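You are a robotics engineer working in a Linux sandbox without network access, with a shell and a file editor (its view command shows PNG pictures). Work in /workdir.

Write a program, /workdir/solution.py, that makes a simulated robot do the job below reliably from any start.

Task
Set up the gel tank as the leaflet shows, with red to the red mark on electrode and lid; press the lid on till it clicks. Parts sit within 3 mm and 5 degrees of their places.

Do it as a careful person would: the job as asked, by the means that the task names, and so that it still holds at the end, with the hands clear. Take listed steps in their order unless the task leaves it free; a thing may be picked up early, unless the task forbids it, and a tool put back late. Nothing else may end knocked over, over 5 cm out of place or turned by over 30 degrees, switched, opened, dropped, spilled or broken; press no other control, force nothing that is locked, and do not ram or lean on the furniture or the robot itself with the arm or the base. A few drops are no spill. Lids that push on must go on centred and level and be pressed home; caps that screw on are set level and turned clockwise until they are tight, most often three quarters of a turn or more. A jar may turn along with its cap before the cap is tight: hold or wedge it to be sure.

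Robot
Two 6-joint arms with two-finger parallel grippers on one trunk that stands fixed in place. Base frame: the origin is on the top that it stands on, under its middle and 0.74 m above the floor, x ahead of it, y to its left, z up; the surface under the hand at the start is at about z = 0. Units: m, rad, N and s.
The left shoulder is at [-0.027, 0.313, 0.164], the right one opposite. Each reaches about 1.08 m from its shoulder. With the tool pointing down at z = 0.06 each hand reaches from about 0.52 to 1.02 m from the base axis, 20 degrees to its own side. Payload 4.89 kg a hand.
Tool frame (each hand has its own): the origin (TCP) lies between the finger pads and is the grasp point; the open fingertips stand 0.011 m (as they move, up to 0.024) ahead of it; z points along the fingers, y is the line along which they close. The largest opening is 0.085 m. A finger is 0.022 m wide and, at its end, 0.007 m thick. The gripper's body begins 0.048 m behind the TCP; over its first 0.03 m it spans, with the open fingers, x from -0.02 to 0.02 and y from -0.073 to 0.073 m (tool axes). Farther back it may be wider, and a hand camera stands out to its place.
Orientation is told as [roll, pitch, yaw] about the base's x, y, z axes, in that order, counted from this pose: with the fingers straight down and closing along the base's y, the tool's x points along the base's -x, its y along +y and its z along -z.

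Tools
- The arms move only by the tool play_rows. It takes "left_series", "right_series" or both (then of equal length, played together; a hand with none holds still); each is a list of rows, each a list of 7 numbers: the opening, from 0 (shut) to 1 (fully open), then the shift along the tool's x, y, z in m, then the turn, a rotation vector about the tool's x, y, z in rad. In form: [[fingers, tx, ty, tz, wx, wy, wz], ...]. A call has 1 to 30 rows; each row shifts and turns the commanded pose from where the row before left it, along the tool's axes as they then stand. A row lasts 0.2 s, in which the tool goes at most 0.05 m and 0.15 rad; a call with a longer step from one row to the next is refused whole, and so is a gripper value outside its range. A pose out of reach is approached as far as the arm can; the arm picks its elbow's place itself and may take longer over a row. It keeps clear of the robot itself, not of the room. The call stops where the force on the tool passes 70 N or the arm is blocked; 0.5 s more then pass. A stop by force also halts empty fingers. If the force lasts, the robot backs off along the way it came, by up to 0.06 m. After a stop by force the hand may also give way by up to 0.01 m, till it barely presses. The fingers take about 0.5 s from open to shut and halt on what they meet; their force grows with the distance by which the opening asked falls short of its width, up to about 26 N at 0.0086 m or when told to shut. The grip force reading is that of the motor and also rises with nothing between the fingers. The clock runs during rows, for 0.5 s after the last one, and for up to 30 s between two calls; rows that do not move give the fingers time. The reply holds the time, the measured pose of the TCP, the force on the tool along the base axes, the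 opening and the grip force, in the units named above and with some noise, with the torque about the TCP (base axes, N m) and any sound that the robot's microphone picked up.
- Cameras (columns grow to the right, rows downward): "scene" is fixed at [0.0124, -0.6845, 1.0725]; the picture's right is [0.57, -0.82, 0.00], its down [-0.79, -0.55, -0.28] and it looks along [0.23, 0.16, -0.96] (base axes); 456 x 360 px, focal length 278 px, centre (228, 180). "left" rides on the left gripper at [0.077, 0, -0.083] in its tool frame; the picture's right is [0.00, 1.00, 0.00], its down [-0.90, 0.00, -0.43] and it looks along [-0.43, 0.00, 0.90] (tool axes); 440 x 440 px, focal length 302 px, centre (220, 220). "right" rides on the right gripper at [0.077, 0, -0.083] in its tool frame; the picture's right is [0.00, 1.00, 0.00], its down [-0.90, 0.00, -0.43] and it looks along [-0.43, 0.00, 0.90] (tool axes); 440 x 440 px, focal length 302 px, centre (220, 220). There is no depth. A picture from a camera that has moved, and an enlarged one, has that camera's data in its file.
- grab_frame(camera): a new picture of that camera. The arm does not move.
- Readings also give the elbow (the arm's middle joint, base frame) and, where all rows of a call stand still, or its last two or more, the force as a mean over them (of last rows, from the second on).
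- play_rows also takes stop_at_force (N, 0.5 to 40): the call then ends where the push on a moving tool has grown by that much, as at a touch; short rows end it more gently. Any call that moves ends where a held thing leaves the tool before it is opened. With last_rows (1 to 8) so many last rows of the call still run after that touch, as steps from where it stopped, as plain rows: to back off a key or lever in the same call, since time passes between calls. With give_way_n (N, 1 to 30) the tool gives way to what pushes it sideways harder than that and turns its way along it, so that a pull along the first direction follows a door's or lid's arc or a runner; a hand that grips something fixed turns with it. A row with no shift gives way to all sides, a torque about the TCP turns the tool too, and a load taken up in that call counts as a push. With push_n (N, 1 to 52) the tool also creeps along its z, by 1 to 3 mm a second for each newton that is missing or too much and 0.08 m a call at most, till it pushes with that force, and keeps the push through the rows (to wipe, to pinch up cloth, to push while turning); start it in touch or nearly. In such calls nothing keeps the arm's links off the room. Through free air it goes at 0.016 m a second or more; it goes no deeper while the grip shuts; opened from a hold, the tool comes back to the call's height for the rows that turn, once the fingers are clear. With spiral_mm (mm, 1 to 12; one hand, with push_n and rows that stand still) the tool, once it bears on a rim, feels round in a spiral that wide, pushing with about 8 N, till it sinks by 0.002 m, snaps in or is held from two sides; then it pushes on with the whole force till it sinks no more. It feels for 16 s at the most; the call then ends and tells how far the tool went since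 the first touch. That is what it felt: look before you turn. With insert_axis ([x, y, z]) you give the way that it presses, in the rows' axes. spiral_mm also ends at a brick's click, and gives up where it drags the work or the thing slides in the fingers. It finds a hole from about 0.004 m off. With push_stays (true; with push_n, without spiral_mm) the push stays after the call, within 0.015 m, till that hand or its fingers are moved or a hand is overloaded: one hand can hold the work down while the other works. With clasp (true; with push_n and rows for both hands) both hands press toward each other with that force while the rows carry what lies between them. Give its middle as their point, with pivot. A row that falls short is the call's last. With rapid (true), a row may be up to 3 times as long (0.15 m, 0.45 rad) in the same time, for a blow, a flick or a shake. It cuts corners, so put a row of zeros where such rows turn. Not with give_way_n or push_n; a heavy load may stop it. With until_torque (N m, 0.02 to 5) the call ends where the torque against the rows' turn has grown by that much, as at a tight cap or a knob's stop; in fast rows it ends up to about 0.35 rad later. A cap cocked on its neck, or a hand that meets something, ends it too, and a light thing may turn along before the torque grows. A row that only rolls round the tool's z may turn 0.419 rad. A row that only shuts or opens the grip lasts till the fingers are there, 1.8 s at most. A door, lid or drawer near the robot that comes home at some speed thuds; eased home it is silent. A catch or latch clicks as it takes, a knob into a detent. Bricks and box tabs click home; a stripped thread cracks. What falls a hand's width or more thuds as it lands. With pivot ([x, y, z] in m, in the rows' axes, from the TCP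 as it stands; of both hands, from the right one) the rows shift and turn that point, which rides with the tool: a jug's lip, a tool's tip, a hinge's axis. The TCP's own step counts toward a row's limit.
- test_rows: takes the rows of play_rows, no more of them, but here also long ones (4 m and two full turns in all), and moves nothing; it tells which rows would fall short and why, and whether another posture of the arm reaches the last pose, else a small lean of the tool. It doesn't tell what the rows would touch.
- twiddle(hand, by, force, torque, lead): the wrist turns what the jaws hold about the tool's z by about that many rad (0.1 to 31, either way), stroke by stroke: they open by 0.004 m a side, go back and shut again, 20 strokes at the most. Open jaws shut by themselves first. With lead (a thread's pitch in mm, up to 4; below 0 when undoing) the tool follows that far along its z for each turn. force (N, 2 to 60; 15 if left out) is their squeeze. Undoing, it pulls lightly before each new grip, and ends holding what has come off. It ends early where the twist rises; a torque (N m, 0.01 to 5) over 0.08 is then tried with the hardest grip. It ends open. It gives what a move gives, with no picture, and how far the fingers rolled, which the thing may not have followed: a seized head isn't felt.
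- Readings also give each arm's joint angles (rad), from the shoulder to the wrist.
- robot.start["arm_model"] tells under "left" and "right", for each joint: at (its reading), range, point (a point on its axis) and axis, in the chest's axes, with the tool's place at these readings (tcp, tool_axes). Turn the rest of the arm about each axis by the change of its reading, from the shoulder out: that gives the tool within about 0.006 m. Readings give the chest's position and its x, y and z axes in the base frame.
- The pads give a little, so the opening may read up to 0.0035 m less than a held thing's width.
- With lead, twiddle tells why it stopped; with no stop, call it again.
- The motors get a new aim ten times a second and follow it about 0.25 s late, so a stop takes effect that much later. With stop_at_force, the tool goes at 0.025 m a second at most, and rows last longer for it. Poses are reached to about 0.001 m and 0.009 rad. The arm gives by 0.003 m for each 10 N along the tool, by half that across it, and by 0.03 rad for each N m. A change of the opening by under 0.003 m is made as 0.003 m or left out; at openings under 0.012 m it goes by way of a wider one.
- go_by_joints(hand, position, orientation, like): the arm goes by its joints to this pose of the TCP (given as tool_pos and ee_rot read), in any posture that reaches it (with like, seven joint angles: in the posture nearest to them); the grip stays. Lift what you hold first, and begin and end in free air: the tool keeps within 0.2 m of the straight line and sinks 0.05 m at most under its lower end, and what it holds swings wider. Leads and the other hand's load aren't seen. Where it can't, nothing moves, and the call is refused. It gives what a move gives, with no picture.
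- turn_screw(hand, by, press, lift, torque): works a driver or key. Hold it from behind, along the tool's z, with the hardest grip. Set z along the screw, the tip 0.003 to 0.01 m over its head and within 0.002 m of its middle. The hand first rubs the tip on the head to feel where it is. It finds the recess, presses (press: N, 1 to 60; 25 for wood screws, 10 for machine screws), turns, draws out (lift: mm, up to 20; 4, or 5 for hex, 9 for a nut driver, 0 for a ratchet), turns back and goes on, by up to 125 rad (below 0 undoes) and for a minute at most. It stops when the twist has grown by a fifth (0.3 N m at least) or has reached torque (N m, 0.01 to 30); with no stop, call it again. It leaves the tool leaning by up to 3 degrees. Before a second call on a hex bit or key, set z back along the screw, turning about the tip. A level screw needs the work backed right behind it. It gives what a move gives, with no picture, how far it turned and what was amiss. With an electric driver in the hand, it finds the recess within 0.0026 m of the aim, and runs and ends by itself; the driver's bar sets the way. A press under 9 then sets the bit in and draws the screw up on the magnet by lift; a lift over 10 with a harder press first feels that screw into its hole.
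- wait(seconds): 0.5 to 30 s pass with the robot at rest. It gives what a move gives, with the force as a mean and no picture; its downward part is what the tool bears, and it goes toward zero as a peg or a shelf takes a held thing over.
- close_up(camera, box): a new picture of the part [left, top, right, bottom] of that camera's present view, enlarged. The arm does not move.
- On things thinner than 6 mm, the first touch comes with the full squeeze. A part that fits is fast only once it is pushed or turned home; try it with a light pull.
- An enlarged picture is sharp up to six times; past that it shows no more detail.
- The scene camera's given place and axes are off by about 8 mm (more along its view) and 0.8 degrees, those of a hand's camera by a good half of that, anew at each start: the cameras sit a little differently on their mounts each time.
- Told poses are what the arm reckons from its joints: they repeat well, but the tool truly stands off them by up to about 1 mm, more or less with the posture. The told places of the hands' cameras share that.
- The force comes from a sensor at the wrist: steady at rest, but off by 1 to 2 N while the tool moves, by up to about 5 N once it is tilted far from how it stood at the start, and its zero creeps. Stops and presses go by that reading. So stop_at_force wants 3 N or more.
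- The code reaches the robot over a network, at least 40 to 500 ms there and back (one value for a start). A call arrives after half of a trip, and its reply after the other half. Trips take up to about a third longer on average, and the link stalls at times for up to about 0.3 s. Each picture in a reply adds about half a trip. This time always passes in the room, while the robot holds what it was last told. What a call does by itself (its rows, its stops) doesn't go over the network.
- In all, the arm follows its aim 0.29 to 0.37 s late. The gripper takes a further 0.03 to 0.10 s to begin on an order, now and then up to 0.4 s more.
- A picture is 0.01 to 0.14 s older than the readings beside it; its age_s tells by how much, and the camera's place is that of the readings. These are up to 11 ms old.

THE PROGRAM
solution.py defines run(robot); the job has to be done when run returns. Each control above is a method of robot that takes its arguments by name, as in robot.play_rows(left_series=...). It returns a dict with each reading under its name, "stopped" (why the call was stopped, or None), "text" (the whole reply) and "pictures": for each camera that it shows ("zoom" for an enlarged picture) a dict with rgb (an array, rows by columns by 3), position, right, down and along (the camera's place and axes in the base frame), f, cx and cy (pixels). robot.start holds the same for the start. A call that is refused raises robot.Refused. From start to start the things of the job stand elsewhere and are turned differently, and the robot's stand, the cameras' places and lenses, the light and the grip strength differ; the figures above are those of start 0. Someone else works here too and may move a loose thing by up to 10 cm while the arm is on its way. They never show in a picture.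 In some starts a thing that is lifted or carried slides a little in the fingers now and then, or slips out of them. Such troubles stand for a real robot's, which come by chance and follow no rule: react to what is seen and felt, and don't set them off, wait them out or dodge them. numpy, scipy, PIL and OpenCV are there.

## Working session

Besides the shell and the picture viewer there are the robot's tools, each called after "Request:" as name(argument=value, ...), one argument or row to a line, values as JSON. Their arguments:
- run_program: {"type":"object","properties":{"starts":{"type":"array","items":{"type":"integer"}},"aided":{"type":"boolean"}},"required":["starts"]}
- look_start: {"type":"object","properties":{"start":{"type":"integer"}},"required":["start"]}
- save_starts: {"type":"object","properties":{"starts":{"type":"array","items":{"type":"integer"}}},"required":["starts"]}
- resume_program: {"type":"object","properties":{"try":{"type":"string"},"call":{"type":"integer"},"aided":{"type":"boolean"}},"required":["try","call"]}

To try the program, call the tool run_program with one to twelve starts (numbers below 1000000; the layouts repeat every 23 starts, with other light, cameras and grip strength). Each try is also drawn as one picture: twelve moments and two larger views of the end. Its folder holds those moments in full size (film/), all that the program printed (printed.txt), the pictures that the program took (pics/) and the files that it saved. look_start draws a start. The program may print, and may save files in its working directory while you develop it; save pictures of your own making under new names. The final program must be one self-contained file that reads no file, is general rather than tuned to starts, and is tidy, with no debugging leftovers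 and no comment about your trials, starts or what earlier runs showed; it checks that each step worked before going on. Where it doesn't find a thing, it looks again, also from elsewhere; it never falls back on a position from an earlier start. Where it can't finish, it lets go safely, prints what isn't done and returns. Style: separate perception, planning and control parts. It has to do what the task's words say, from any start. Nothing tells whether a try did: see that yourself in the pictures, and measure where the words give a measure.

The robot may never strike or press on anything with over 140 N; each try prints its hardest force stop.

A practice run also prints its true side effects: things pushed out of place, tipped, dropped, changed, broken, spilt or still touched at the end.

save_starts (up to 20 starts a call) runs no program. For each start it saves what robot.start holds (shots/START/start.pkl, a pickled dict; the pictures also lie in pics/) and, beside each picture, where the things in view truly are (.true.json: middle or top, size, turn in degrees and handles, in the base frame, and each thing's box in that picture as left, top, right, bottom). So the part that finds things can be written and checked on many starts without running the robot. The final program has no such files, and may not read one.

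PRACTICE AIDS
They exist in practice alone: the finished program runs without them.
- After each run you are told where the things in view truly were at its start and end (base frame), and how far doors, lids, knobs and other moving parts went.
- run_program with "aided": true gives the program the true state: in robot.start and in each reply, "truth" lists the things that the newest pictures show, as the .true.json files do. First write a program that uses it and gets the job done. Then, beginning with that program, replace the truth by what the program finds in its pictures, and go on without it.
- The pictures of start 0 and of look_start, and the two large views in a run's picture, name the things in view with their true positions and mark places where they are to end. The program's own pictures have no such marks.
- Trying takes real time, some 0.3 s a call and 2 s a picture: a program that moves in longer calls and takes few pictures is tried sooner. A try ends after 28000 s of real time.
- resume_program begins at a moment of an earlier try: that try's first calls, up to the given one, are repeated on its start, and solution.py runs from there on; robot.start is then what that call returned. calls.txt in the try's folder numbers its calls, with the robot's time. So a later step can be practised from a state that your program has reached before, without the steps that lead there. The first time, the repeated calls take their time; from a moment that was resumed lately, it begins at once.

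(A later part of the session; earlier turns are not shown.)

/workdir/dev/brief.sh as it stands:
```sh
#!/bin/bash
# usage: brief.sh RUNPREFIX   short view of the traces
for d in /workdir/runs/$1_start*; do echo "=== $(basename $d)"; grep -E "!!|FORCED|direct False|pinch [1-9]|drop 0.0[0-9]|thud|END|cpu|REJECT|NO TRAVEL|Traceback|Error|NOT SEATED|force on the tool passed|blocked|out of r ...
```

Request:
run_program(
  starts=[6,11,13,14,15,16,17,18,19,20,21,22],
  aided=true,
)

```text
start 6: the program ran to its end; ended at 520 s after 325 calls; force stops 0; side effects: none; picture: runs/015_start6/film.png
truly, at the start (base frame, m): gel tank middle [0.279, -0.504, 0.024], turned 18.0 degrees; gel carrier middle [0.215, -0.283, 0.018], turned -161.0 degrees; black electrode plate middle [0.34, -0.177, 0.038], turned -90.0 degrees; red electrode plate middle [0.34, -0.219, 0.038], turned -90.0 degrees; casting gate middle [0.34, -0.261, 0.025], turned -90.0 degrees; casting gate middle [0.34, -0.303, 0.025], turned -90.0 degrees; green well comb middle [0.23, -0.842, 0.028], turned -90.0 degrees; yellow well comb middle [0.23, -0.758, 0.028], turned -90.0 degrees; purple well comb middle [0.23, -0.8, 0.028], turned -90.0 degrees; safety lid middle [0.393, -0.869, 0.032], turned 136.0 degrees; scrap dish middle [0.29, 0.1, 0.013], turned -90.0 degrees; crusted electrode middle [0.42, 0.2, 0.023], turned -90.0 degrees
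truly, at the end (base frame, m): gel tank middle [0.278, -0.502, 0.024], turned 18.0 degrees; gel carrier middle [0.279, -0.503, 0.044], turned -162.0 degrees; black electrode plate middle [0.185, -0.532, 0.048], turned 18.0 degrees; red electrode plate middle [0.371, -0.472, 0.048], turned -163.0 degrees; casting gate middle [0.224, -0.519, 0.047], turned -162.0 degrees; casting gate middle [0.333, -0.485, 0.047], turned -162.0 degrees; green well comb middle [0.253, -0.511, 0.054], turned 18.0 degrees; yellow well comb middle [0.279, -0.503, 0.054], turned -162.0 degrees; purple well comb middle [0.306, -0.495, 0.054], turned 18.0 degrees; safety lid middle [0.278, -0.502, 0.072], turned 18.0 degrees; gel tank leaflet middle [0.56, -0.436, 0.133], turned -84.0 degrees
Looking again: the yellow comb slipped out of the fingers.
Looking again: the hand did not get down to the yellow comb.
Looking again: the green comb does not go into its seat.
The gel tank is set up and its lid has clicked.

start 11: the program ran to its end; ended at 511 s after 262 calls; force stops 0; side effects: none; picture: runs/015_start11/film.png
truly, at the start (base frame, m): gel tank middle [0.109, -0.658, 0.024], turned 178.0 degrees; gel carrier middle [0.35, -0.592, 0.018], turned 84.0 degrees; black electrode plate middle [0.29, -0.227, 0.038], turned -90.0 degrees; red electrode plate middle [0.29, -0.269, 0.038], turned -90.0 degrees; casting gate middle [0.29, -0.311, 0.025], turned -90.0 degrees; casting gate middle [0.29, -0.353, 0.025], turned -90.0 degrees; green well comb middle [0.18, -0.892, 0.028], turned -90.0 degrees; yellow well comb middle [0.18, -0.808, 0.028], turned -90.0 degrees; purple well comb middle [0.18, -0.85, 0.028], turned -90.0 degrees; safety lid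 middle [0.301, -0.849, 0.032], turned -92.0 degrees; crusted electrode middle [0.37, 0.15, 0.023], turned -90.0 degrees; scrap dish middle [0.24, 0.05, 0.013], turned -90.0 degrees; gel tank leaflet middle [0.498, -0.565, 0.133], turned -90.0 degrees
truly, at the end (base frame, m): gel tank middle [0.109, -0.658, 0.024], turned 178.0 degrees; gel carrier middle [0.109, -0.658, 0.044], turned -2.0 degrees; black electrode plate middle [0.207, -0.662, 0.048], turned 178.0 degrees; red electrode plate middle [0.01, -0.654, 0.048], turned 178.0 degrees; casting gate middle [0.051, -0.657, 0.047], turned 178.0 degrees; casting gate middle [0.166, -0.661, 0.047], turned 178.0 degrees; green well comb middle [0.18, -0.892, 0.028], turned -90.0 degrees; yellow well comb middle [0.204, -1.023, 0.003], turned -150.0 degrees; purple well comb middle [0.081, -0.656, 0.054], turned 178.0 degrees; safety lid middle [0.301, -0.849, 0.032], turned -92.0 degrees; clamp nut middle [0.22, 0.262, 0.12], turned -90.0 degrees; gel tank leaflet middle [0.498, -0.565, 0.133], turned -90.0 degrees; clamp bar middle [0.22, 0.35, 0.105], turned -90.0 degrees; electrode cover middle [0.22, 0.35, 0.1], turned -90.0 degrees
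Looking again: the yellow comb slipped out of the fingers.
Stopped: the tank was not found again.
Not done: yellow comb, green comb, lid.

start 13: the program ran to its end; ended at 732 s after 390 calls; force stops 0; side effects: none; picture: runs/015_start13/film.png
truly, at the start (base frame, m): gel tank middle [0.252, -0.55, 0.024], turned 100.0 degrees; gel carrier middle [0.118, -0.254, 0.018], turned -179.0 degrees; black electrode plate middle [0.34, -0.177, 0.038], turned -90.0 degrees; red electrode plate middle [0.34, -0.219, 0.038], turned -90.0 degrees; casting gate middle [0.34, -0.261, 0.025], turned -90.0 degrees; casting gate middle [0.34, -0.303, 0.025], turned -90.0 degrees; green well comb middle [0.23, -0.842, 0.028], turned -90.0 degrees; yellow well comb middle [0.23, -0.758, 0.028], turned -90.0 degrees; purple well comb middle [0.23, -0.8, 0.028], turned -90.0 degrees; safety lid middle [0.375, -0.795, 0.032], turned 90.0 degrees; gel tank leaflet middle [0.581, -0.598, 0.133], turned -95.0 degrees; crusted electrode middle [0.42, 0.2, 0.023], turned -90.0 degrees; scrap dish middle [0.29, 0.1, 0.013], turned -90.0 degrees
truly, at the end (base frame, m): gel tank middle [0.251, -0.55, 0.024], turned 99.0 degrees; gel carrier middle [0.252, -0.55, 0.044], turned 99.0 degrees; black electrode plate middle [0.267, -0.647, 0.048], turned 99.0 degrees; red electrode plate middle [0.236, -0.454, 0.048], turned -81.0 degrees; casting gate middle [0.243, -0.494, 0.047], turned -81.0 degrees; casting gate middle [0.26, -0.606, 0.047], turned -80.0 degrees; green well comb middle [0.229, -0.842, 0.028], turned -90.0 degrees; yellow well comb middle [0.23, -0.756, 0.033], turned -90.0 degrees; purple well comb middle [0.248, -0.522, 0.054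], turned -81.0 degrees; safety lid middle [0.375, -0.795, 0.032], turned 90.0 degrees; gel tank leaflet middle [0.581, -0.598, 0.133], turned -95.0 degrees
Looking again: the way to the carrier is not free.
Looking again: the second gate slipped out of the fingers.
Looking again: the yellow comb slipped out of the fingers.
Looking again: the hand did not get down to the yellow comb.
Looking again: the hand did not get down to the yellow comb.
Looking again: the hand did not get down to the yellow comb.
Looking again: the hand did not get down to the yellow comb.
Looking again: the hand did not get down to the yellow comb.
Looking again: the hand did not get down to the yellow comb.
Looking again: the hand did not get down to the yellow comb.
Looking again: the hand did not get down to the yellow comb.
Looking again: the hand did not get down to the yellow comb.
Looking again: the hand did not get down to the yellow comb.
Looking again: the hand did not get down to the yellow comb.
Looking again: the hand did not get down to the yellow comb.
Looking again: the hand did not get down to the yellow comb.
Stopped: the yellow comb could not be put in.
Not done: yellow comb, green comb, lid.

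start 14: the program ran to its end; ended at 865 s after 488 calls; force stops 0; side effects: none; picture: runs/015_start14/film.png
truly, at the start (base frame, m): gel tank middle [0.498, 0.288, 0.024], turned 66.0 degrees; gel carrier middle [0.478, -0.006, 0.018], turned 71.0 degrees; black electrode plate middle [0.168, 0.083, 0.038], turned 45.0 degrees; red electrode plate middle [0.197, 0.112, 0.038], turned 45.0 degrees; casting gate middle [0.227, 0.142, 0.025], turned 45.0 degrees; casting gate middle [0.257, 0.172, 0.025], turned 45.0 degrees; green well comb middle [0.716, 0.475, 0.028], turned 45.0 degrees; yellow well comb middle [0.656, 0.416, 0.028], turned 45.0 degrees; purple well comb middle [0.686, 0.445, 0.028], turned 45.0 degrees; safety lid middle [0.629, 0.582, 0.032], turned 48.0 degrees; gel tank leaflet middle [0.35, 0.578, 0.133], turned 41.0 degrees
truly, at the end (base frame, m): gel tank middle [0.498, 0.288, 0.024], turned 66.0 degrees; gel carrier middle [0.498, 0.288, 0.044], turned 66.0 degrees; black electrode plate middle [0.46, 0.198, 0.048], turned 66.0 degrees; red electrode plate middle [0.538, 0.377, 0.048], turned 66.0 degrees; casting gate middle [0.522, 0.34, 0.047], turned 66.0 degrees; casting gate middle [0.476, 0.235, 0.047], turned 66.0 degrees; green well comb middle [0.716, 0.475, 0.028], turned 45.0 degrees; yellow well comb middle [0.656, 0.416, 0.028], turned 45.0 degrees; purple well comb middle [0.671, 0.158, 0.003], turned -108.0 degrees; safety lid middle [0.629, 0.582, 0.032], turned 48.0 degrees; gel tank leaflet middle [0.35, 0.578, 0.133], turned 41.0 degrees
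Looking again: the purple comb slipped out of the fingers.
Looking again: the fingers missed the purple comb.
Stopped: the purple comb could not be put in.
Not done: purple comb, yellow comb, green comb, lid.

start 15: the program ran to its end; ended at 427 s after 267 calls; force stops 0; side effects: none; picture: runs/015_start15/film.png
truly, at the start (base frame, m): gel tank middle [0.299, -0.539, 0.024], turned -125.0 degrees; gel carrier middle [0.183, -0.259, 0.018], turned -76.0 degrees; black electrode plate middle [0.34, -0.177, 0.038], turned -90.0 degrees; red electrode plate middle [0.34, -0.219, 0.038], turned -90.0 degrees; casting gate middle [0.34, -0.261, 0.025], turned -90.0 degrees; casting gate middle [0.34, -0.303, 0.025], turned -90.0 degrees; green well comb middle [0.23, -0.842, 0.028], turned -90.0 degrees; yellow well comb middle [0.23, -0.758, 0.028], turned -90.0 degrees; purple well comb middle [0.23, -0.8, 0.028], turned -90.0 degrees; safety lid middle [0.492, -0.87, 0.032], turned -114.0 degrees; crusted electrode middle [0.42, 0.2, 0.023], turned -90.0 degrees
truly, at the end (base frame, m): gel tank middle [0.298, -0.539, 0.024], turned -125.0 degrees; gel carrier middle [0.299, -0.539, 0.044], turned -125.0 degrees; black electrode plate middle [0.355, -0.459, 0.048], turned -125.0 degrees; red electrode plate middle [0.242, -0.62, 0.048], turned -125.0 degrees; casting gate middle [0.265, -0.586, 0.047], turned -125.0 degrees; casting gate middle [0.331, -0.493, 0.047], turned -125.0 degrees; green well comb middle [0.315, -0.516, 0.054], turned -125.0 degrees; yellow well comb middle [0.299, -0.539, 0.054], turned -125.0 degrees; purple well comb middle [0.283, -0.562, 0.054], turned -125.0 degrees; safety lid middle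 [0.298, -0.539, 0.072], turned -125.0 degrees; gel tank leaflet middle [0.539, -0.506, 0.133], turned -86.0 degrees; clamp bar middle [0.27, 0.4, 0.105], turned -90.0 degrees; electrode cover middle [0.27, 0.4, 0.1], turned -90.0 degrees
Looking again: the green comb slipped out of the fingers.
The gel tank is set up and its lid has clicked.

start 16: the program ran to its end; ended at 388 s after 244 calls; force stops 0; side effects: none; picture: runs/015_start16/film.png
truly, at the start (base frame, m): gel tank middle [0.522, 0.19, 0.024], turned 72.0 degrees; gel carrier middle [0.399, 0.325, 0.018], turned -78.0 degrees; black electrode plate middle [0.238, 0.153, 0.038], turned 45.0 degrees; red electrode plate middle [0.268, 0.183, 0.038], turned 45.0 degrees; casting gate middle [0.298, 0.213, 0.025], turned 45.0 degrees; casting gate middle [0.327, 0.243, 0.025], turned 45.0 degrees; green well comb middle [0.786, 0.546, 0.028], turned 45.0 degrees; yellow well comb middle [0.727, 0.486, 0.028], turned 45.0 degrees; purple well comb middle [0.757, 0.516, 0.028], turned 45.0 degrees; safety lid middle [0.551, 0.549, 0.032], turned 43.0 degrees; gel tank leaflet middle [0.312, 0.589, 0.133], turned 37.0 degrees
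truly, at the end (base frame, m): gel tank middle [0.52, 0.191, 0.024], turned 72.0 degrees; gel carrier middle [0.521, 0.191, 0.044], turned -108.0 degrees; black electrode plate middle [0.49, 0.098, 0.048], turned 72.0 degrees; red electrode plate middle [0.551, 0.284, 0.048], turned 72.0 degrees; casting gate middle [0.502, 0.136, 0.047], turned 73.0 degrees; casting gate middle [0.538, 0.245, 0.047], turned 72.0 degrees; green well comb middle [0.512, 0.164, 0.054], turned -107.0 degrees; yellow well comb middle [0.52, 0.191, 0.054], turned 72.0 degrees; purple well comb middle [0.529, 0.218, 0.054], turned 72.0 degrees; safety lid middle [0.52, 0.191, 0.072], turned 72.0 degrees
Looking again: the green comb slipped out of the fingers.
The gel tank is set up and its lid has clicked.

start 17: the program ran to its end; ended at 1155 s after 515 calls; force stops 0; side effects: none; picture: runs/015_start17/film.png
truly, at the start (base frame, m): gel tank middle [0.616, 0.329, 0.024], turned -165.0 degrees; gel carrier middle [0.448, 0.108, 0.018], turned 67.0 degrees; black electrode plate middle [0.238, 0.153, 0.038], turned 45.0 degrees; red electrode plate middle [0.268, 0.183, 0.038], turned 45.0 degrees; casting gate middle [0.298, 0.213, 0.025], turned 45.0 degrees; casting gate middle [0.327, 0.243, 0.025], turned 45.0 degrees; green well comb middle [0.786, 0.546, 0.028], turned 45.0 degrees; yellow well comb middle [0.727, 0.486, 0.028], turned 45.0 degrees; purple well comb middle [0.757, 0.516, 0.028], turned 45.0 degrees; safety lid middle [0.675, 0.616, 0.032], turned 45.0 degrees; gel tank leaflet middle [0.376, 0.595, 0.133], turned 55.0 degrees
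truly, at the end (base frame, m): gel tank middle [0.617, 0.329, 0.024], turned -166.0 degrees; gel carrier middle [0.617, 0.329, 0.044], turned -165.0 degrees; black electrode plate middle [0.711, 0.354, 0.048], turned 14.0 degrees; red electrode plate middle [0.522, 0.305, 0.048], turned 14.0 degrees; casting gate middle [0.562, 0.315, 0.047], turned 14.0 degrees; casting gate middle [0.672, 0.344, 0.047], turned 14.0 degrees; green well comb middle [0.786, 0.546, 0.028], turned 45.0 degrees; yellow well comb middle [0.392, -0.151, 0.003], turned 76.0 degrees; purple well comb middle [0.59, 0.322, 0.054], turned 15.0 degrees; safety lid middle [0.675, 0.616, 0.032], turned 45.0 degrees; gel tank leaflet middle [0.376, 0.595, 0.133], turned 55.0 degrees
Looking again: the yellow comb slipped out of the fingers.
Looking again: the fingers missed the yellow comb.
Stopped: the yellow comb could not be put in.
Not done: yellow comb, green comb, lid.

start 18: the program ran to its end; ended at 432 s after 256 calls; force stops 0; side effects: none; picture: runs/015_start18/film.png
truly, at the start (base frame, m): gel tank middle [0.819, 0.374, 0.024], turned 3.0 degrees; gel carrier middle [0.457, 0.219, 0.018], turned -142.0 degrees; black electrode plate middle [0.38, 0.295, 0.038], turned 45.0 degrees; red electrode plate middle [0.409, 0.324, 0.038], turned 45.0 degrees; casting gate middle [0.439, 0.354, 0.025], turned 45.0 degrees; casting gate middle [0.469, 0.384, 0.025], turned 45.0 degrees; green well comb middle [0.928, 0.687, 0.028], turned 45.0 degrees; yellow well comb middle [0.868, 0.628, 0.028], turned 45.0 degrees; purple well comb middle [0.898, 0.657, 0.028], turned 45.0 degrees; safety lid middle [0.778, 0.74, 0.032], turned -142.0 degrees;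 gel tank leaflet middle [0.455, 0.692, 0.133], turned 39.0 degrees; scrap dish middle [0.219, 0.064, 0.013], turned 45.0 degrees
truly, at the end (base frame, m): gel tank middle [0.82, 0.374, 0.024], turned 3.0 degrees; gel carrier middle [0.82, 0.374, 0.044], turned -177.0 degrees; black electrode plate middle [0.722, 0.368, 0.048], turned 4.0 degrees; red electrode plate middle [0.918, 0.379, 0.048], turned 3.0 degrees; casting gate middle [0.877, 0.378, 0.047], turned 3.0 degrees; casting gate middle [0.763, 0.371, 0.047], turned 3.0 degrees; green well comb middle [0.793, 0.372, 0.054], turned 3.0 degrees; yellow well comb middle [0.821, 0.375, 0.054], turned 3.0 degrees; purple well comb middle [0.848, 0.376, 0.054], turned 3.0 degrees; safety lid middle [0.82, 0.374, 0.072], turned 3.0 degrees
Looking again: the red electrode slipped out of the fingers.
Looking again: the yellow comb slipped out of the fingers.
The gel tank is set up and its lid has clicked.

start 19: the program ran to its end; ended at 878 s after 466 calls; force stops 0; side effects: none; picture: runs/015_start19/film.png
truly, at the start (base frame, m): gel tank middle [0.591, 0.222, 0.024], turned 150.0 degrees; gel carrier middle [0.435, 0.112, 0.018], turned 146.0 degrees; black electrode plate middle [0.238, 0.153, 0.038], turned 45.0 degrees; red electrode plate middle [0.268, 0.183, 0.038], turned 45.0 degrees; casting gate middle [0.298, 0.213, 0.025], turned 45.0 degrees; casting gate middle [0.327, 0.242, 0.025], turned 45.0 degrees; green well comb middle [0.786, 0.546, 0.028], turned 45.0 degrees; yellow well comb middle [0.727, 0.486, 0.028], turned 45.0 degrees; purple well comb middle [0.757, 0.516, 0.028], turned 45.0 degrees; safety lid middle [0.643, 0.607, 0.032],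 turned -124.0 degrees; gel tank leaflet middle [0.359, 0.592, 0.133], turned 45.0 degrees
truly, at the end (base frame, m): gel tank middle [0.59, 0.219, 0.024], turned 149.0 degrees; gel carrier middle [0.59, 0.219, 0.044], turned 149.0 degrees; black electrode plate middle [0.674, 0.168, 0.048], turned 149.0 degrees; red electrode plate middle [0.506, 0.27, 0.048], turned 148.0 degrees; casting gate middle [0.639, 0.189, 0.047], turned -31.0 degrees; casting gate middle [0.542, 0.249, 0.047], turned -32.0 degrees; green well comb middle [0.786, 0.546, 0.028], turned 45.0 degrees; yellow well comb middle [0.727, 0.486, 0.028], turned 45.0 degrees; purple well comb middle [0.837, 0.376, 0.003], turned 70.0 degrees; safety lid middle [0.643, 0.607, 0.032], turned -124.0 degrees
Looking again: the purple comb slipped out of the fingers.
Looking again: the hand did not get down to the purple comb.
Stopped: the purple comb could not be put in.
Not done: purple comb, yellow comb, green comb, lid.

start 20: the program ran to its end; ended at 334 s after 188 calls; force stops 0; side effects: gt comb yellow on the floor; picture: runs/015_start20/film.png
truly, at the start (base frame, m): gel tank middle [0.701, 0.26, 0.024], turned 40.0 degrees; gel carrier middle [0.494, 0.238, 0.018], turned 87.0 degrees; black electrode plate middle [0.38, 0.295, 0.038], turned 45.0 degrees; red electrode plate middle [0.409, 0.325, 0.038], turned 45.0 degrees; casting gate middle [0.439, 0.354, 0.025], turned 45.0 degrees; casting gate middle [0.469, 0.384, 0.025], turned 45.0 degrees; green well comb middle [0.928, 0.687, 0.028], turned 45.0 degrees; yellow well comb middle [0.868, 0.628, 0.028], turned 45.0 degrees; purple well comb middle [0.898, 0.658, 0.028], turned 45.0 degrees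; safety lid middle [0.791, 0.511, 0.032], turned 170.0 degrees; gel tank leaflet middle [0.533, 0.712, 0.133], turned 63.0 degrees
truly, at the end (base frame, m): gel tank middle [0.701, 0.26, 0.024], turned 40.0 degrees; gel carrier middle [0.702, 0.26, 0.044], turned 41.0 degrees; black electrode plate middle [0.627, 0.196, 0.048], turned 41.0 degrees; red electrode plate middle [0.776, 0.323, 0.048], turned 40.0 degrees; casting gate middle [0.658, 0.223, 0.047], turned 41.0 degrees; casting gate middle [0.745, 0.297, 0.047], turned 40.0 degrees; green well comb middle [0.928, 0.687, 0.028], turned 45.0 degrees; purple well comb middle [0.723, 0.278, 0.054], turned 41.0 degrees; safety lid middle [0.791, 0.511, 0.032], turned 170.0 degrees
Looking again: the yellow comb slipped out of the fingers.
Stopped: the yellow comb was not found again.
Not done: yellow comb, green comb, lid.

start 21: the program ran to its end; ended at 867 s after 498 calls; force stops 0; side effects: none; picture: runs/015_start21/film.png
truly, at the start (base frame, m): gel tank middle [0.51, 0.264, 0.024], turned 138.0 degrees; gel carrier middle [0.374, 0.114, 0.018], turned 44.0 degrees; black electrode plate middle [0.238, 0.153, 0.038], turned 45.0 degrees; red electrode plate middle [0.268, 0.183, 0.038], turned 45.0 degrees; casting gate middle [0.298, 0.213, 0.025], turned 45.0 degrees; casting gate middle [0.327, 0.243, 0.025], turned 45.0 degrees; green well comb middle [0.786, 0.546, 0.028], turned 45.0 degrees; yellow well comb middle [0.727, 0.486, 0.028], turned 45.0 degrees; purple well comb middle [0.757, 0.516, 0.028], turned 45.0 degrees; safety lid middle [0.594, 0.541, 0.032], turned 55.0 degrees; gel tank leaflet middle [0.353, 0.579, 0.133], turned 46.0 degrees
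truly, at the end (base frame, m): gel tank middle [0.51, 0.264, 0.024], turned 138.0 degrees; gel carrier middle [0.51, 0.263, 0.044], turned 137.0 degrees; black electrode plate middle [0.582, 0.197, 0.048], turned 138.0 degrees; red electrode plate middle [0.437, 0.329, 0.048], turned 138.0 degrees; casting gate middle [0.552, 0.224, 0.047], turned 138.0 degrees; casting gate middle [0.467, 0.302, 0.047], turned -42.0 degrees; green well comb middle [0.531, 0.244, 0.054], turned -43.0 degrees; yellow well comb middle [0.51, 0.263, 0.054], turned -42.0 degrees; purple well comb middle [0.49, 0.283, 0.054], turned -43.0 degrees; safety lid middle [0.51, 0.264, 0.072], turned 138.0 degrees; gel tank leaflet middle [0.353, 0.579, 0.133], turned 46.0 degrees
Looking again: the green comb slipped out of the fingers.
Looking again: the way to the green comb is not free.
The gel tank is set up and its lid has clicked.

start 22: the program ran to its end; ended at 399 s after 252 calls; force stops 0; side effects: none; picture: runs/015_start22/film.png
truly, at the start (base frame, m): gel tank middle [0.552, 0.327, 0.024], turned 88.0 degrees; gel carrier middle [0.406, 0.13, 0.018], turned 47.0 degrees; black electrode plate middle [0.238, 0.153, 0.038], turned 45.0 degrees; red electrode plate middle [0.268, 0.183, 0.038], turned 45.0 degrees; casting gate middle [0.298, 0.213, 0.025], turned 45.0 degrees; casting gate middle [0.327, 0.243, 0.025], turned 45.0 degrees; green well comb middle [0.786, 0.546, 0.028], turned 45.0 degrees; yellow well comb middle [0.727, 0.486, 0.028], turned 45.0 degrees; purple well comb middle [0.757, 0.516, 0.028], turned 45.0 degrees; safety lid middle [0.721, 0.685, 0.032], turned -129.0 degrees; gel tank leaflet middle [0.388, 0.534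, 0.133], turned 46.0 degrees
truly, at the end (base frame, m): gel tank middle [0.552, 0.327, 0.024], turned 88.0 degrees; gel carrier middle [0.552, 0.327, 0.044], turned 88.0 degrees; black electrode plate middle [0.549, 0.229, 0.048], turned 88.0 degrees; red electrode plate middle [0.554, 0.425, 0.048], turned 88.0 degrees; casting gate middle [0.554, 0.384, 0.047], turned 89.0 degrees; casting gate middle [0.55, 0.27, 0.047], turned 89.0 degrees; green well comb middle [0.551, 0.299, 0.054], turned -91.0 degrees; yellow well comb middle [0.553, 0.327, 0.054], turned 88.0 degrees; purple well comb middle [0.554, 0.355, 0.054], turned 88.0 degrees; safety lid middle [0.552, 0.327, 0.072], turned 88.0 degrees; gel tank leaflet middle [0.388, 0.534, 0.133], turned 46.0 degrees
Looking again: the green comb slipped out of the fingers.
Looking again: the fingers missed the lid.
The gel tank is set up and its lid has clicked.
```

```bash
cd /workdir; dev/brief.sh 015 140 | awk '/^===/{n=0} n++<22'
```

```text
=== 015_start11
 287.0   FORCED DROP yellow comb 2 of 12 [ 154.9 -773.   147. ]
 291.1   !! Setback the yellow comb slipped out of the fingers
 305.6  NOT SEATED yellow comb [-113.2   86.5  -49.2]
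 319.4   = direct False pinch 1 merit 0.038 drop 0.0 tilt 3/0 tip [-1.5  0.  34. ]
 357.1  NOT SEATED yellow comb [ 28.2 285.7 -51.8]
 366.9   = direct False pinch 1 merit 0.038 drop 0.0 tilt 1/0 tip [-1.5  0.  26. ]
 406.8  NOT SEATED yellow comb [-105.4  361.4  -51.8]
 406.8   = direct True pinch 1 merit -0.003 drop 0.008 tilt 46/45 tip [ 6.3  0.  34.2]
 436.7   REJECT tank 0.51/98 moved 1.3mm 0.0deg err [0.8 0.3 0.2] yaw 177.9/178.0 tilt 0.0/0
 446.0    REJECT tank 0.53/369 moved 0.8mm 0.3deg err [0.8 2.1 0.2] yaw 177.6/178.0 tilt 0.0/0
 450.2    REJECT tank 0.49/457 moved 0.7mm 0.3deg err [0.7 2.  0.3] yaw 177.6/178.0 tilt 0.0/0
 454.0    REJECT tank 0.47/548 moved 0.5mm 0.3deg err [0.3 2.  0.3] yaw 177.6/178.0 tilt 0.0/0
 459.5    REJECT tank 0.53/679 moved 0.7mm 0.3deg err [0.5 2.1 0.2] yaw 177.6/178.0 tilt 0.0/0
 463.1    REJECT tank 0.53/786 moved 0.6mm 0.2deg err [0.6 1.8 0.2] yaw 177.7/178.0 tilt 0.0/0
 469.4    REJECT tank 0.52/850 moved 0.4mm 0.1deg err [0.5 1.8 0.2] yaw 177.7/178.0 tilt 0.0/0
 474.0    REJECT tank 0.52/955 moved 0.4mm 0.1deg err [0.5 1.7 0.2] yaw 177.8/178.0 tilt 0.0/0
 481.1    REJECT tank 0.52/955 moved 0.4mm 0.1deg err [0.5 1.7 0.2] yaw 177.8/178.0 tilt 0.0/0
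 493.0    REJECT tank 0.52/1042 moved 0.6mm 0.1deg err [0.7 1.8 0.2] yaw 177.8/178.0 tilt 0.0/0
 493.0    !! Stuck the tank was not found again
 510.4 END [('tank', [0.0, 0.0, 24.0], 0.0, 0), ('carrier', [0.0, 0.0, 44.0], 0.0, 0), ('black electrode', [-98.0, 1.0, 48.0], 0.0, 0), ('re
 510.4 cpu 77 calls 262 pics 71
=== 015_start13
 159.2   NO TRAVEL to [ 148.3 -253.2   95.3] from [ 149.9 -252.6  105.6]
 159.2   !! Setback the way to the carrier is not free
 168.2  NOT SEATED carrier [312.9  84.3 -25.3]
 168.2   = direct True pinch 3 merit 0.018 drop 0.0 tilt 8/7 tip [10.9 25.5 26. ]
 251.4   !! Setback the second gate slipped out of the fingers
 266.2  NOT SEATED second gate [ 287.1 -119.8  -21.4]
 346.2   FORCED DROP yellow comb 0 of 9 [ 230.3 -760.7  139.7]
 349.7   !! Setback the yellow comb slipped out of the fingers
 364.6  NOT SEATED yellow comb [-199.8   54.2  -20.3]
 375.2   !! Setback the hand did not get down to the yellow comb
 392.6  NOT SEATED yellow comb [-199.6   54.4  -20.1]
 405.6   !! Setback the hand did not get down to the yellow comb
 421.4  NOT SEATED yellow comb [-200.1   53.3  -20.3]
 431.9   !! Setback the hand did not get down to the yellow comb
 448.0  NOT SEATED yellow comb [-200.1   53.1  -20.2]
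 459.4   !! Setback the hand did not get down to the yellow comb
 475.4  NOT SEATED yellow comb [-200.    53.4  -20.6]
 487.7   !! Setback the hand did not get down to the yellow comb
 503.4  NOT SEATED yellow comb [-200.    54.4  -20.1]
 514.0   !! Setback the hand did not get down to the yellow comb
 530.0  NOT SEATED yellow comb [-199.7   54.3  -20.1]
=== 015_start14
  40.2  REJECT plate rack 0.41/229 at [210.3 132.2  -0. ] 
  46.3  REJECT plate rack 0.41/229 at [210.3 132.2  -0. ] 
 249.4   FORCED DROP purple comb 2 of 8 [629.3 391.1 160.1]
 253.4   !! Setback the purple comb slipped out of the fingers
 267.8  NOT SEATED purple comb [ 125.6 -170.7  -50.7]
 279.6   = direct False pinch 1 merit 0.038 drop 0.0 tilt 0/0 tip [ 0.5  0.  33.2]
 314.1  NOT SEATED purple comb [ 101.8 -207.6  -51.3]
 322.9   = direct False pinch 1 merit 0.038 drop 0.0 tilt 1/0 tip [ 0.5  0.  33.2]
 357.4  NOT SEATED purple comb [  65.2 -209.9  -51.1]
 366.4   = direct False pinch 1 merit 0.038 drop 0.0 tilt 0/0 tip [ 0.5  0.  33.2]
 391.0   !! Setback the fingers missed the purple comb
 404.3  NOT SEATED purple comb [  10.1 -163.8  -51.8]
 413.1   = direct False pinch 1 merit 0.034 drop 0.0 tilt 0/0 tip [ 1.   0.  28.2]
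 447.9  NOT SEATED purple comb [ -61.2 -169.2  -51.4]
 463.2   = direct False pinch 1 merit 0.038 drop 0.0 tilt 1/0 tip [-0.5  0.  33.2]
 497.2  NOT SEATED purple comb [ -43.3 -154.5  -51.4]
 506.6   = direct False pinch 1 merit 0.037 drop 0.0 tilt 1/0 tip [-0.5  0.  33.2]
 540.5  NOT SEATED purple comb [  83.1 -230.5  -51.1]
 549.1   = direct False pinch 1 merit 0.038 drop 0.0 tilt 0/0 tip [-0.5  0.  33.2]
 583.8  NOT SEATED purple comb [  51.1 -240.7  -51. ]
 593.1   = direct False pinch 1 merit 0.038 drop 0.0 tilt 0/0 tip [-0.5  0.  33.2]
=== 015_start15
  46.5  REJECT leaflet 0.34/346 moved 0.5mm 0.0deg err [ 2.1  7.5 -0.4] yaw -86.0/-86.0 tilt 0.0/0
  59.3  REJECT comb rack 0.14/176 at [291.7 104.7   0. ] 
 305.0   FORCED DROP green comb 2 of 10 [ 282.9 -758.1  161. ]
 308.7   !! Setback the green comb slipped out of the fingers
 321.1  NOT SEATED green comb [361.2  28.3 -32.4]
 426.6 END [('tank', [-0.0, 0.0, 24.0], 0.0, 0), ('carrier', [-1.0, 1.0, 44.0], 0.0, 0), ('black electrode', [-98.0, 1.0, 48.0], 0.0, 0), ('
 426.6 cpu 43 calls 267 pics 66
=== 015_start16
 274.6   FORCED DROP green comb 2 of 16 [768.6 479.9 152. ]
 278.5   !! Setback the green comb slipped out of the fingers
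 292.2  NOT SEATED green comb [ 445.2 -144.1  -31.5]
 320.4   REJECT tank 0.49/49 moved 1.4mm 0.0deg err [-0.2 -0.2 -0.3] yaw 72.4/72.0 tilt 0.0/0
 388.1 END [('tank', [0.0, 0.0, 24.0], 0.0, 0), ('carrier', [0.0, -1.0, 44.0], 0.0, 0), ('black electrode', [-98.0, -0.0, 48.0], 0.0, 0), ('
 388.1 cpu 36 calls 244 pics 63
=== 015_start17
 328.8   FORCED DROP yellow comb 5 of 7 [616.5 327.3 167.6]
 334.4   !! Setback the yellow comb slipped out of the fingers
 351.7   REJECT yellow comb 0.25/173 moved 2.2mm 2.2deg err [21.5 -3.7 18.1] yaw 112.7/-175.0 tilt 81.3/90
 367.4   REJECT yellow comb 0.33/157 moved 3.6mm 4.3deg err [ -3.2 -10.2  17.9] yaw 92.7/-175.0 tilt 83.4/90
 387.5  NOT SEATED yellow comb [  28.2 -182.9  -51.2]
 399.5   = direct False pinch 1 merit 0.032 drop 0.0 tilt 0/0 tip [-0.5  0.  38.2]
 444.8  NOT SEATED yellow comb [193.9  65.  -51.5]
 462.8   = direct False pinch 1 merit 0.037 drop 0.0 tilt 1/0 tip [-0.5  0.  33.2]
 505.6  NOT SEATED yellow comb [205.  -26.6 -51.2]
 524.3   = direct False pinch 1 merit 0.038 drop 0.0 tilt 0/0 tip [-0.5  0.  33.2]
 567.9  NOT SEATED yellow comb [191.7  70.6 -51.1]
 585.8   = direct False pinch 1 merit 0.037 drop 0.0 tilt 1/0 tip [-0.5  0.  33.2]
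 629.4  NOT SEATED yellow comb [116.8 133.3 -51.7]
 640.5   = direct False pinch 1 merit 0.034 drop 0.0 tilt 0/0 tip [ 1.   0.  28.2]
 670.5   !! Setback the fingers missed the yellow comb
 688.8  NOT SEATED yellow comb [145.8  75.6 -51.2]
 699.8   = direct False pinch 1 merit 0.038 drop 0.0 tilt 0/0 tip [-0.5  0.  33.2]
 744.6  NOT SEATED yellow comb [275.  164.5 -51.5]
 756.0   = direct False pinch 1 merit 0.034 drop 0.0 tilt 0/0 tip [ 1.   0.  28.2]
 800.1  NOT SEATED yellow comb [338.6 241.8 -51.8]
 818.3   = direct False pinch 1 merit 0.034 drop 0.0 tilt 1/0 tip [ 1.   0.  28.2]
=== 015_start18
  75.9     #40 in row 8 (left hand): the held thing left the tool; the commanded pose is now the measured one thud F 
  78.2   !! Setback the red electrode slipped out of the fingers
  93.1  NOT SEATED red electrode [-342.4  -19.9  -13.6]
 295.0   FORCED DROP yellow comb 0 of 8 [869.3 627.8 141.5]
 298.3   !! Setback the yellow comb slipped out of the fingers
 313.3  NOT SEATED yellow comb [ 63.1 251.2 -26.3]
 380.4   = direct True pinch 1 merit 0.053 drop 0.0 tilt 0/0 tip [ 0. -0. 49.]
 431.9 END [('tank', [0.0, 0.0, 24.0], 0.0, 0), ('carrier', [0.0, 0.0, 44.0], 0.0, 0), ('black electrode', [-98.0, -1.0, 48.0], 1.0, 0), ('r
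 431.9 cpu 38 calls 256 pics 64
=== 015_start19
 253.8   FORCED DROP purple comb 7 of 15 [673.6 346.  166.2]
 255.8     #136 play_rows   thud F [ 0.8  0.3 -0.6] gap 0.0198
 258.8   !! Setback the purple comb slipped out of the fingers
 273.2  NOT SEATED purple comb [ -19.2 -159.4  -51.4]
 284.5   = direct False pinch 1 merit 0.037 drop 0.0 tilt 0/0 tip [ 0.5  0.  33.2]
 325.6  NOT SEATED purple comb [ -55.7 -196.   -51.3]
 325.6   = direct True pinch 1 merit -0.005 drop 0.008 tilt 53/38 tip [-7.3  0.  34.6]
 341.5   !! Setback the hand did not get down to the purple comb
 356.7  NOT SEATED purple comb [ -56.2 -196.   -51.6]
 372.0   = direct False pinch 1 merit 0.038 drop 0.0 tilt 0/0 tip [-0.5  0.  33.2]
 407.9  NOT SEATED purple comb [ -79.  -195.7  -51.6]
 417.9   = direct False pinch 1 merit 0.038 drop 0.0 tilt 0/0 tip [-0.5  0.  33.2]
 454.3  NOT SEATED purple comb [ -57.5 -212.5  -51.6]
 463.7   = direct False pinch 1 merit 0.038 drop 0.0 tilt 0/0 tip [-0.5  0.  33.2]
 498.4  NOT SEATED purple comb [ -43.  -188.2  -51.7]
 508.1   = direct False pinch 1 merit 0.038 drop 0.0 tilt 0/0 tip [-0.5  0.  33.2]
 544.1  NOT SEATED purple comb [ -35.  -131.6  -51.9]
 556.2   = direct False pinch 1 merit 0.038 drop 0.0 tilt 0/0 tip [-0.5  0.  33.2]
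 591.5  NOT SEATED purple comb [ -21.5 -155.8  -51.5]
 603.2   = direct False pinch 1 merit 0.038 drop 0.0 tilt 0/0 tip [-0.5  0.  33.2]
 639.2  NOT SEATED purple comb [ -99.  -210.   -51.9]
=== 015_start20
 269.8   FORCED DROP yellow comb 6 of 12 [798.9 387.2 173.9]
 271.5     #162 play_rows   thud F [-0.2  1.  -0.2] gap 0.02
 274.2   !! Setback the yellow comb slipped out of the fingers
 279.0    REJECT yellow comb 0.00/0 moved 164.4mm 40.4deg err [-15.3  44.8 791.4] yaw 40.4/-161.0 tilt 0.0/90
 279.0    = False
 282.3    REJECT yellow comb 0.20/87 moved 162.4mm 41.2deg err [-13.9  46.8 791.9] yaw 41.2/-161.0 tilt 1.0/90
 282.3    = False
 285.6    REJECT yellow comb 0.16/170 moved 164.5mm 37.3deg err [-15.5  45.8 793.3] yaw 37.3/-161.0 tilt 1.0/90
 285.6    = False
 291.0    REJECT yellow comb 0.16/256 moved 163.9mm 38.2deg err [-15.9  46.5 795.7] yaw 38.2/-161.0 tilt 1.7/90
 291.0    = False
 294.9    REJECT yellow comb 0.17/297 moved 162.7mm 40.7deg err [-14.8  47.2 796.5] yaw 40.6/-161.0 tilt 2.9/90
 294.9    = False
 298.4    REJECT yellow comb 0.17/297 moved 162.7mm 40.7deg err [-14.8  47.2 796.5] yaw 40.6/-161.0 tilt 2.9/90
 298.4    = False
 303.4    REJECT yellow comb 0.09/49 moved 590.0mm 160.4deg err [-432.9 -142.9  827.3] yaw 161.9/-161.0 tilt 79.5/90
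 303.4    = False
 308.7    REJECT yellow comb 0.09/49 moved 590.0mm 160.4deg err [-432.9 -142.9  827.3] yaw 161.9/-161.0 tilt 79.5/90
 308.7    = False
 320.4    REJECT yellow comb 0.09/49 moved 590.0mm 160.4deg err [-432.9 -142.9  827.3] yaw 161.9/-161.0 tilt 79.5/90
 320.4    = False
=== 015_start21
 305.3   FORCED DROP green comb 6 of 16 [705.9 392.5 153.1]
 307.1     #189 play_rows   thud F [0.  0.4 0.2] gap 0.02
 309.9   !! Setback the green comb slipped out of the fingers
 323.1  NOT SEATED green comb [-115.  -243.9  -31.6]
 334.7   = direct False pinch 1 merit -0.001 drop 0.0 tilt 53/38 tip [-5.2  0.  34.7]
 350.0     #206 in row 27 (left hand): the arm was blocked (forearm on something outside); the commanded pose is now 
 357.9     #208 in row 2 (left hand): the arm was blocked (forearm on something outside); the commanded pose is now t
 360.1   NO TRAVEL to [726.  320.6  52.4] from [728.4 318.5  63.7]
 360.1   !! Setback the way to the green comb is not free
 373.6  NOT SEATED green comb [-115.3 -244.2  -31.9]
 382.1   = direct False pinch 1 merit -0.005 drop 0.0 tilt 30/60 tip [ 8.   0.  33.5]
 418.2  NOT SEATED green comb [-135.  -170.   -52.4]
 431.5   = direct False pinch 1 merit 0.038 drop 0.0 tilt 0/0 tip [-0.5  0.  33.2]
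 466.4  NOT SEATED green comb [-141.1 -157.   -52.3]
 474.9   = direct False pinch 1 merit 0.038 drop 0.0 tilt 0/0 tip [-0.5  0.  33.2]
 510.8  NOT SEATED green comb [-227.2 -131.6  -52.9]
 520.3   = direct False pinch 1 merit 0.035 drop 0.0 tilt 0/0 tip [ 1.   0.  28.2]
 554.9  NOT SEATED green comb [-224.2 -132.6  -52.3]
 564.6   = direct False pinch 1 merit 0.038 drop 0.0 tilt 0/0 tip [-0.5  0.  33.2]
 600.4  NOT SEATED green comb [-226.5 -141.2  -52.7]
 609.9   = direct False pinch 1 merit 0.038 drop 0.0 tilt 0/0 tip [-0.5  0.  33.2]
=== 015_start22
 276.0   FORCED DROP green comb 0 of 10 [781.9 535.  143.8]
 279.1   !! Setback the green comb slipped out of the fingers
 293.7  NOT SEATED green comb [ 252.1 -229.4  -26.9]
 345.1   !! Setback the fingers missed the lid
 398.9 END [('tank', [0.0, 0.0, 24.0], 0.0, 0), ('carrier', [0.0, 0.0, 44.0], 0.0, 0), ('black electrode', [-98.0, -0.0, 48.0], 0.0, 0), ('r
 398.9 cpu 36 calls 252 pics 62
=== 015_start6
 280.7   FORCED DROP yellow comb 1 of 20 [ 240.4 -732.4  147.1]
 283.6   !! Setback the yellow comb slipped out of the fingers
 296.4  NOT SEATED yellow comb [-124.  -226.6  -20.1]
 305.7   !! Setback the hand did not get down to the yellow comb
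 319.7  NOT SEATED yellow comb [-123.5 -224.8  -17.8]
 319.7   = direct True pinch 1 merit 0.024 drop 0.0 tilt 8/53 tip [-6.5  0.  40.9]
 423.7   !! Setback the green comb does not go into its seat
 448.8  NOT SEATED green comb [-119.6 -309.3  -15.3]
 519.9 END [('tank', [-0.0, 0.0, 24.0], 0.0, 0), ('carrier', [1.0, -1.0, 44.0], 0.0, 0), ('black electrode', [-98.0, 0.0, 48.0], 0.0, 0), ('
 519.9 cpu 49 calls 325 pics 84
```

```bash
cd /workdir; export OMP_NUM_THREADS=1 OPENBLAS_NUM_THREADS=1; sed -n '/FORCED DROP/,/ 418.2/p' runs/015_start21/trace.txt | cut -c1-250; ls runs/015_start21 runs/015_start21/film
```

```text
 305.3   FORCED DROP green comb 6 of 16 [705.9 392.5 153.1]
 307.1     #189 play_rows   thud F [0.  0.4 0.2] gap 0.02
 309.9   !! Setback the green comb slipped out of the fingers
 309.9  > put_back #190
 309.9  > search_for green comb #190
 312.2   pic 46 look
 314.8   pic 47 look
 314.8   > hunt green comb #194
 314.8    accept green comb 0.75/121 moved 100.1mm 178.6deg err [ 2.  -2.3 -1. ] yaw 24.9/25.0 tilt 178.4/180
 314.8    = True
 317.9   pic 48 look
 320.3   pic 49 look
 323.1   pic 50 look
 323.1   accept green comb 0.90/165 moved 1.9mm 1.7deg err [ 1.  -2.2  0.6] yaw 24.5/25.0 tilt 180.0/180
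 323.1  NOT SEATED green comb [-115.  -243.9  -31.6]
 323.1  > plan green comb #200
 332.1   pic 51 roam
 334.7   pic 52 roam
 334.7   = direct False pinch 1 merit -0.001 drop 0.0 tilt 53/38 tip [-5.2  0.  34.7]
 334.7  > take green comb #204
 350.0     #206 play_rows STOP stopped in row 27 (left hand): the arm was blocked (forearm on something outside); the commanded pose is now t  F [0.3 3.  1.4] gap 0.0701
 357.9     #208 play_rows STOP stopped in row 2 (left hand): the arm was blocked (forearm on something outside); the commanded pose is now th  F [0.  2.8 1.8] gap 0.0701
 360.1   NO TRAVEL to [726.  320.6  52.4] from [728.4 318.5  63.7]
 360.1   !! Setback the way to the green comb is not free
 360.1  > put_back #209
 360.1  > search_for green comb #209
 362.9   pic 53 look
 365.5   pic 54 look
 365.5   > hunt green comb #213
 365.5    accept green comb 0.80/115 moved 2.0mm 2.8deg err [ 1.6 -1.5  0.2] yaw 24.8/25.0 tilt 177.2/180
 365.5    = True
 368.9   pic 55 look
 371.1   pic 56 look
 373.6   pic 57 look
 373.6   accept green comb 0.87/188 moved 1.6mm 2.8deg err [ 1.5 -2.2  0.3] yaw 24.5/25.0 tilt 180.0/180
 373.6  NOT SEATED green comb [-115.3 -244.2  -31.9]
 373.6  > plan green comb #219
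 380.2   pic 58 roam
 382.1   pic 59 roam
 382.1   = direct False pinch 1 merit -0.005 drop 0.0 tilt 30/60 tip [ 8.   0.  33.5]
 382.1  > take green comb #223
 392.9   pic 60 take
 392.9   accept green comb 0.98/62 moved 0.5mm 0.2deg err [ 0.9 -2.3  0.1] yaw 24.7/25.0 tilt 180.0/180
 402.8  > set_down #231
 407.8   pic 61 hover
 407.8   pic 62 hover
 407.8   in hand green comb 0.90/98 shift [-0.8  0.8 -0.4] [ 0.1  0.4 -0. ] err [ 0.8 -2.3 -1. ] yaw -96.0/-62.0 tilt 89.8/90
 409.4   > lower #235
 411.2      #238 play_rows STOP stopped in row 12 (left hand): the force on the tool changed by as much as was asked; the commanded pose now l  F [-1.1  1.3  2.7] gap 0.056
 414.2    = height -0.7
 418.2  pic 63 install
runs/015_start21:
calls.txt
film
film.png
log.pkl
pics
printed.txt
solution.py
trace.txt

runs/015_start21/film:
00_0s.png
01_26s.png
02_74s.png
03_105s.png
04_151s.png
05_189s.png
06_276s.png
07_350s.png
08_492s.png
09_610s.png
10_796s.png
11_867s.png
```

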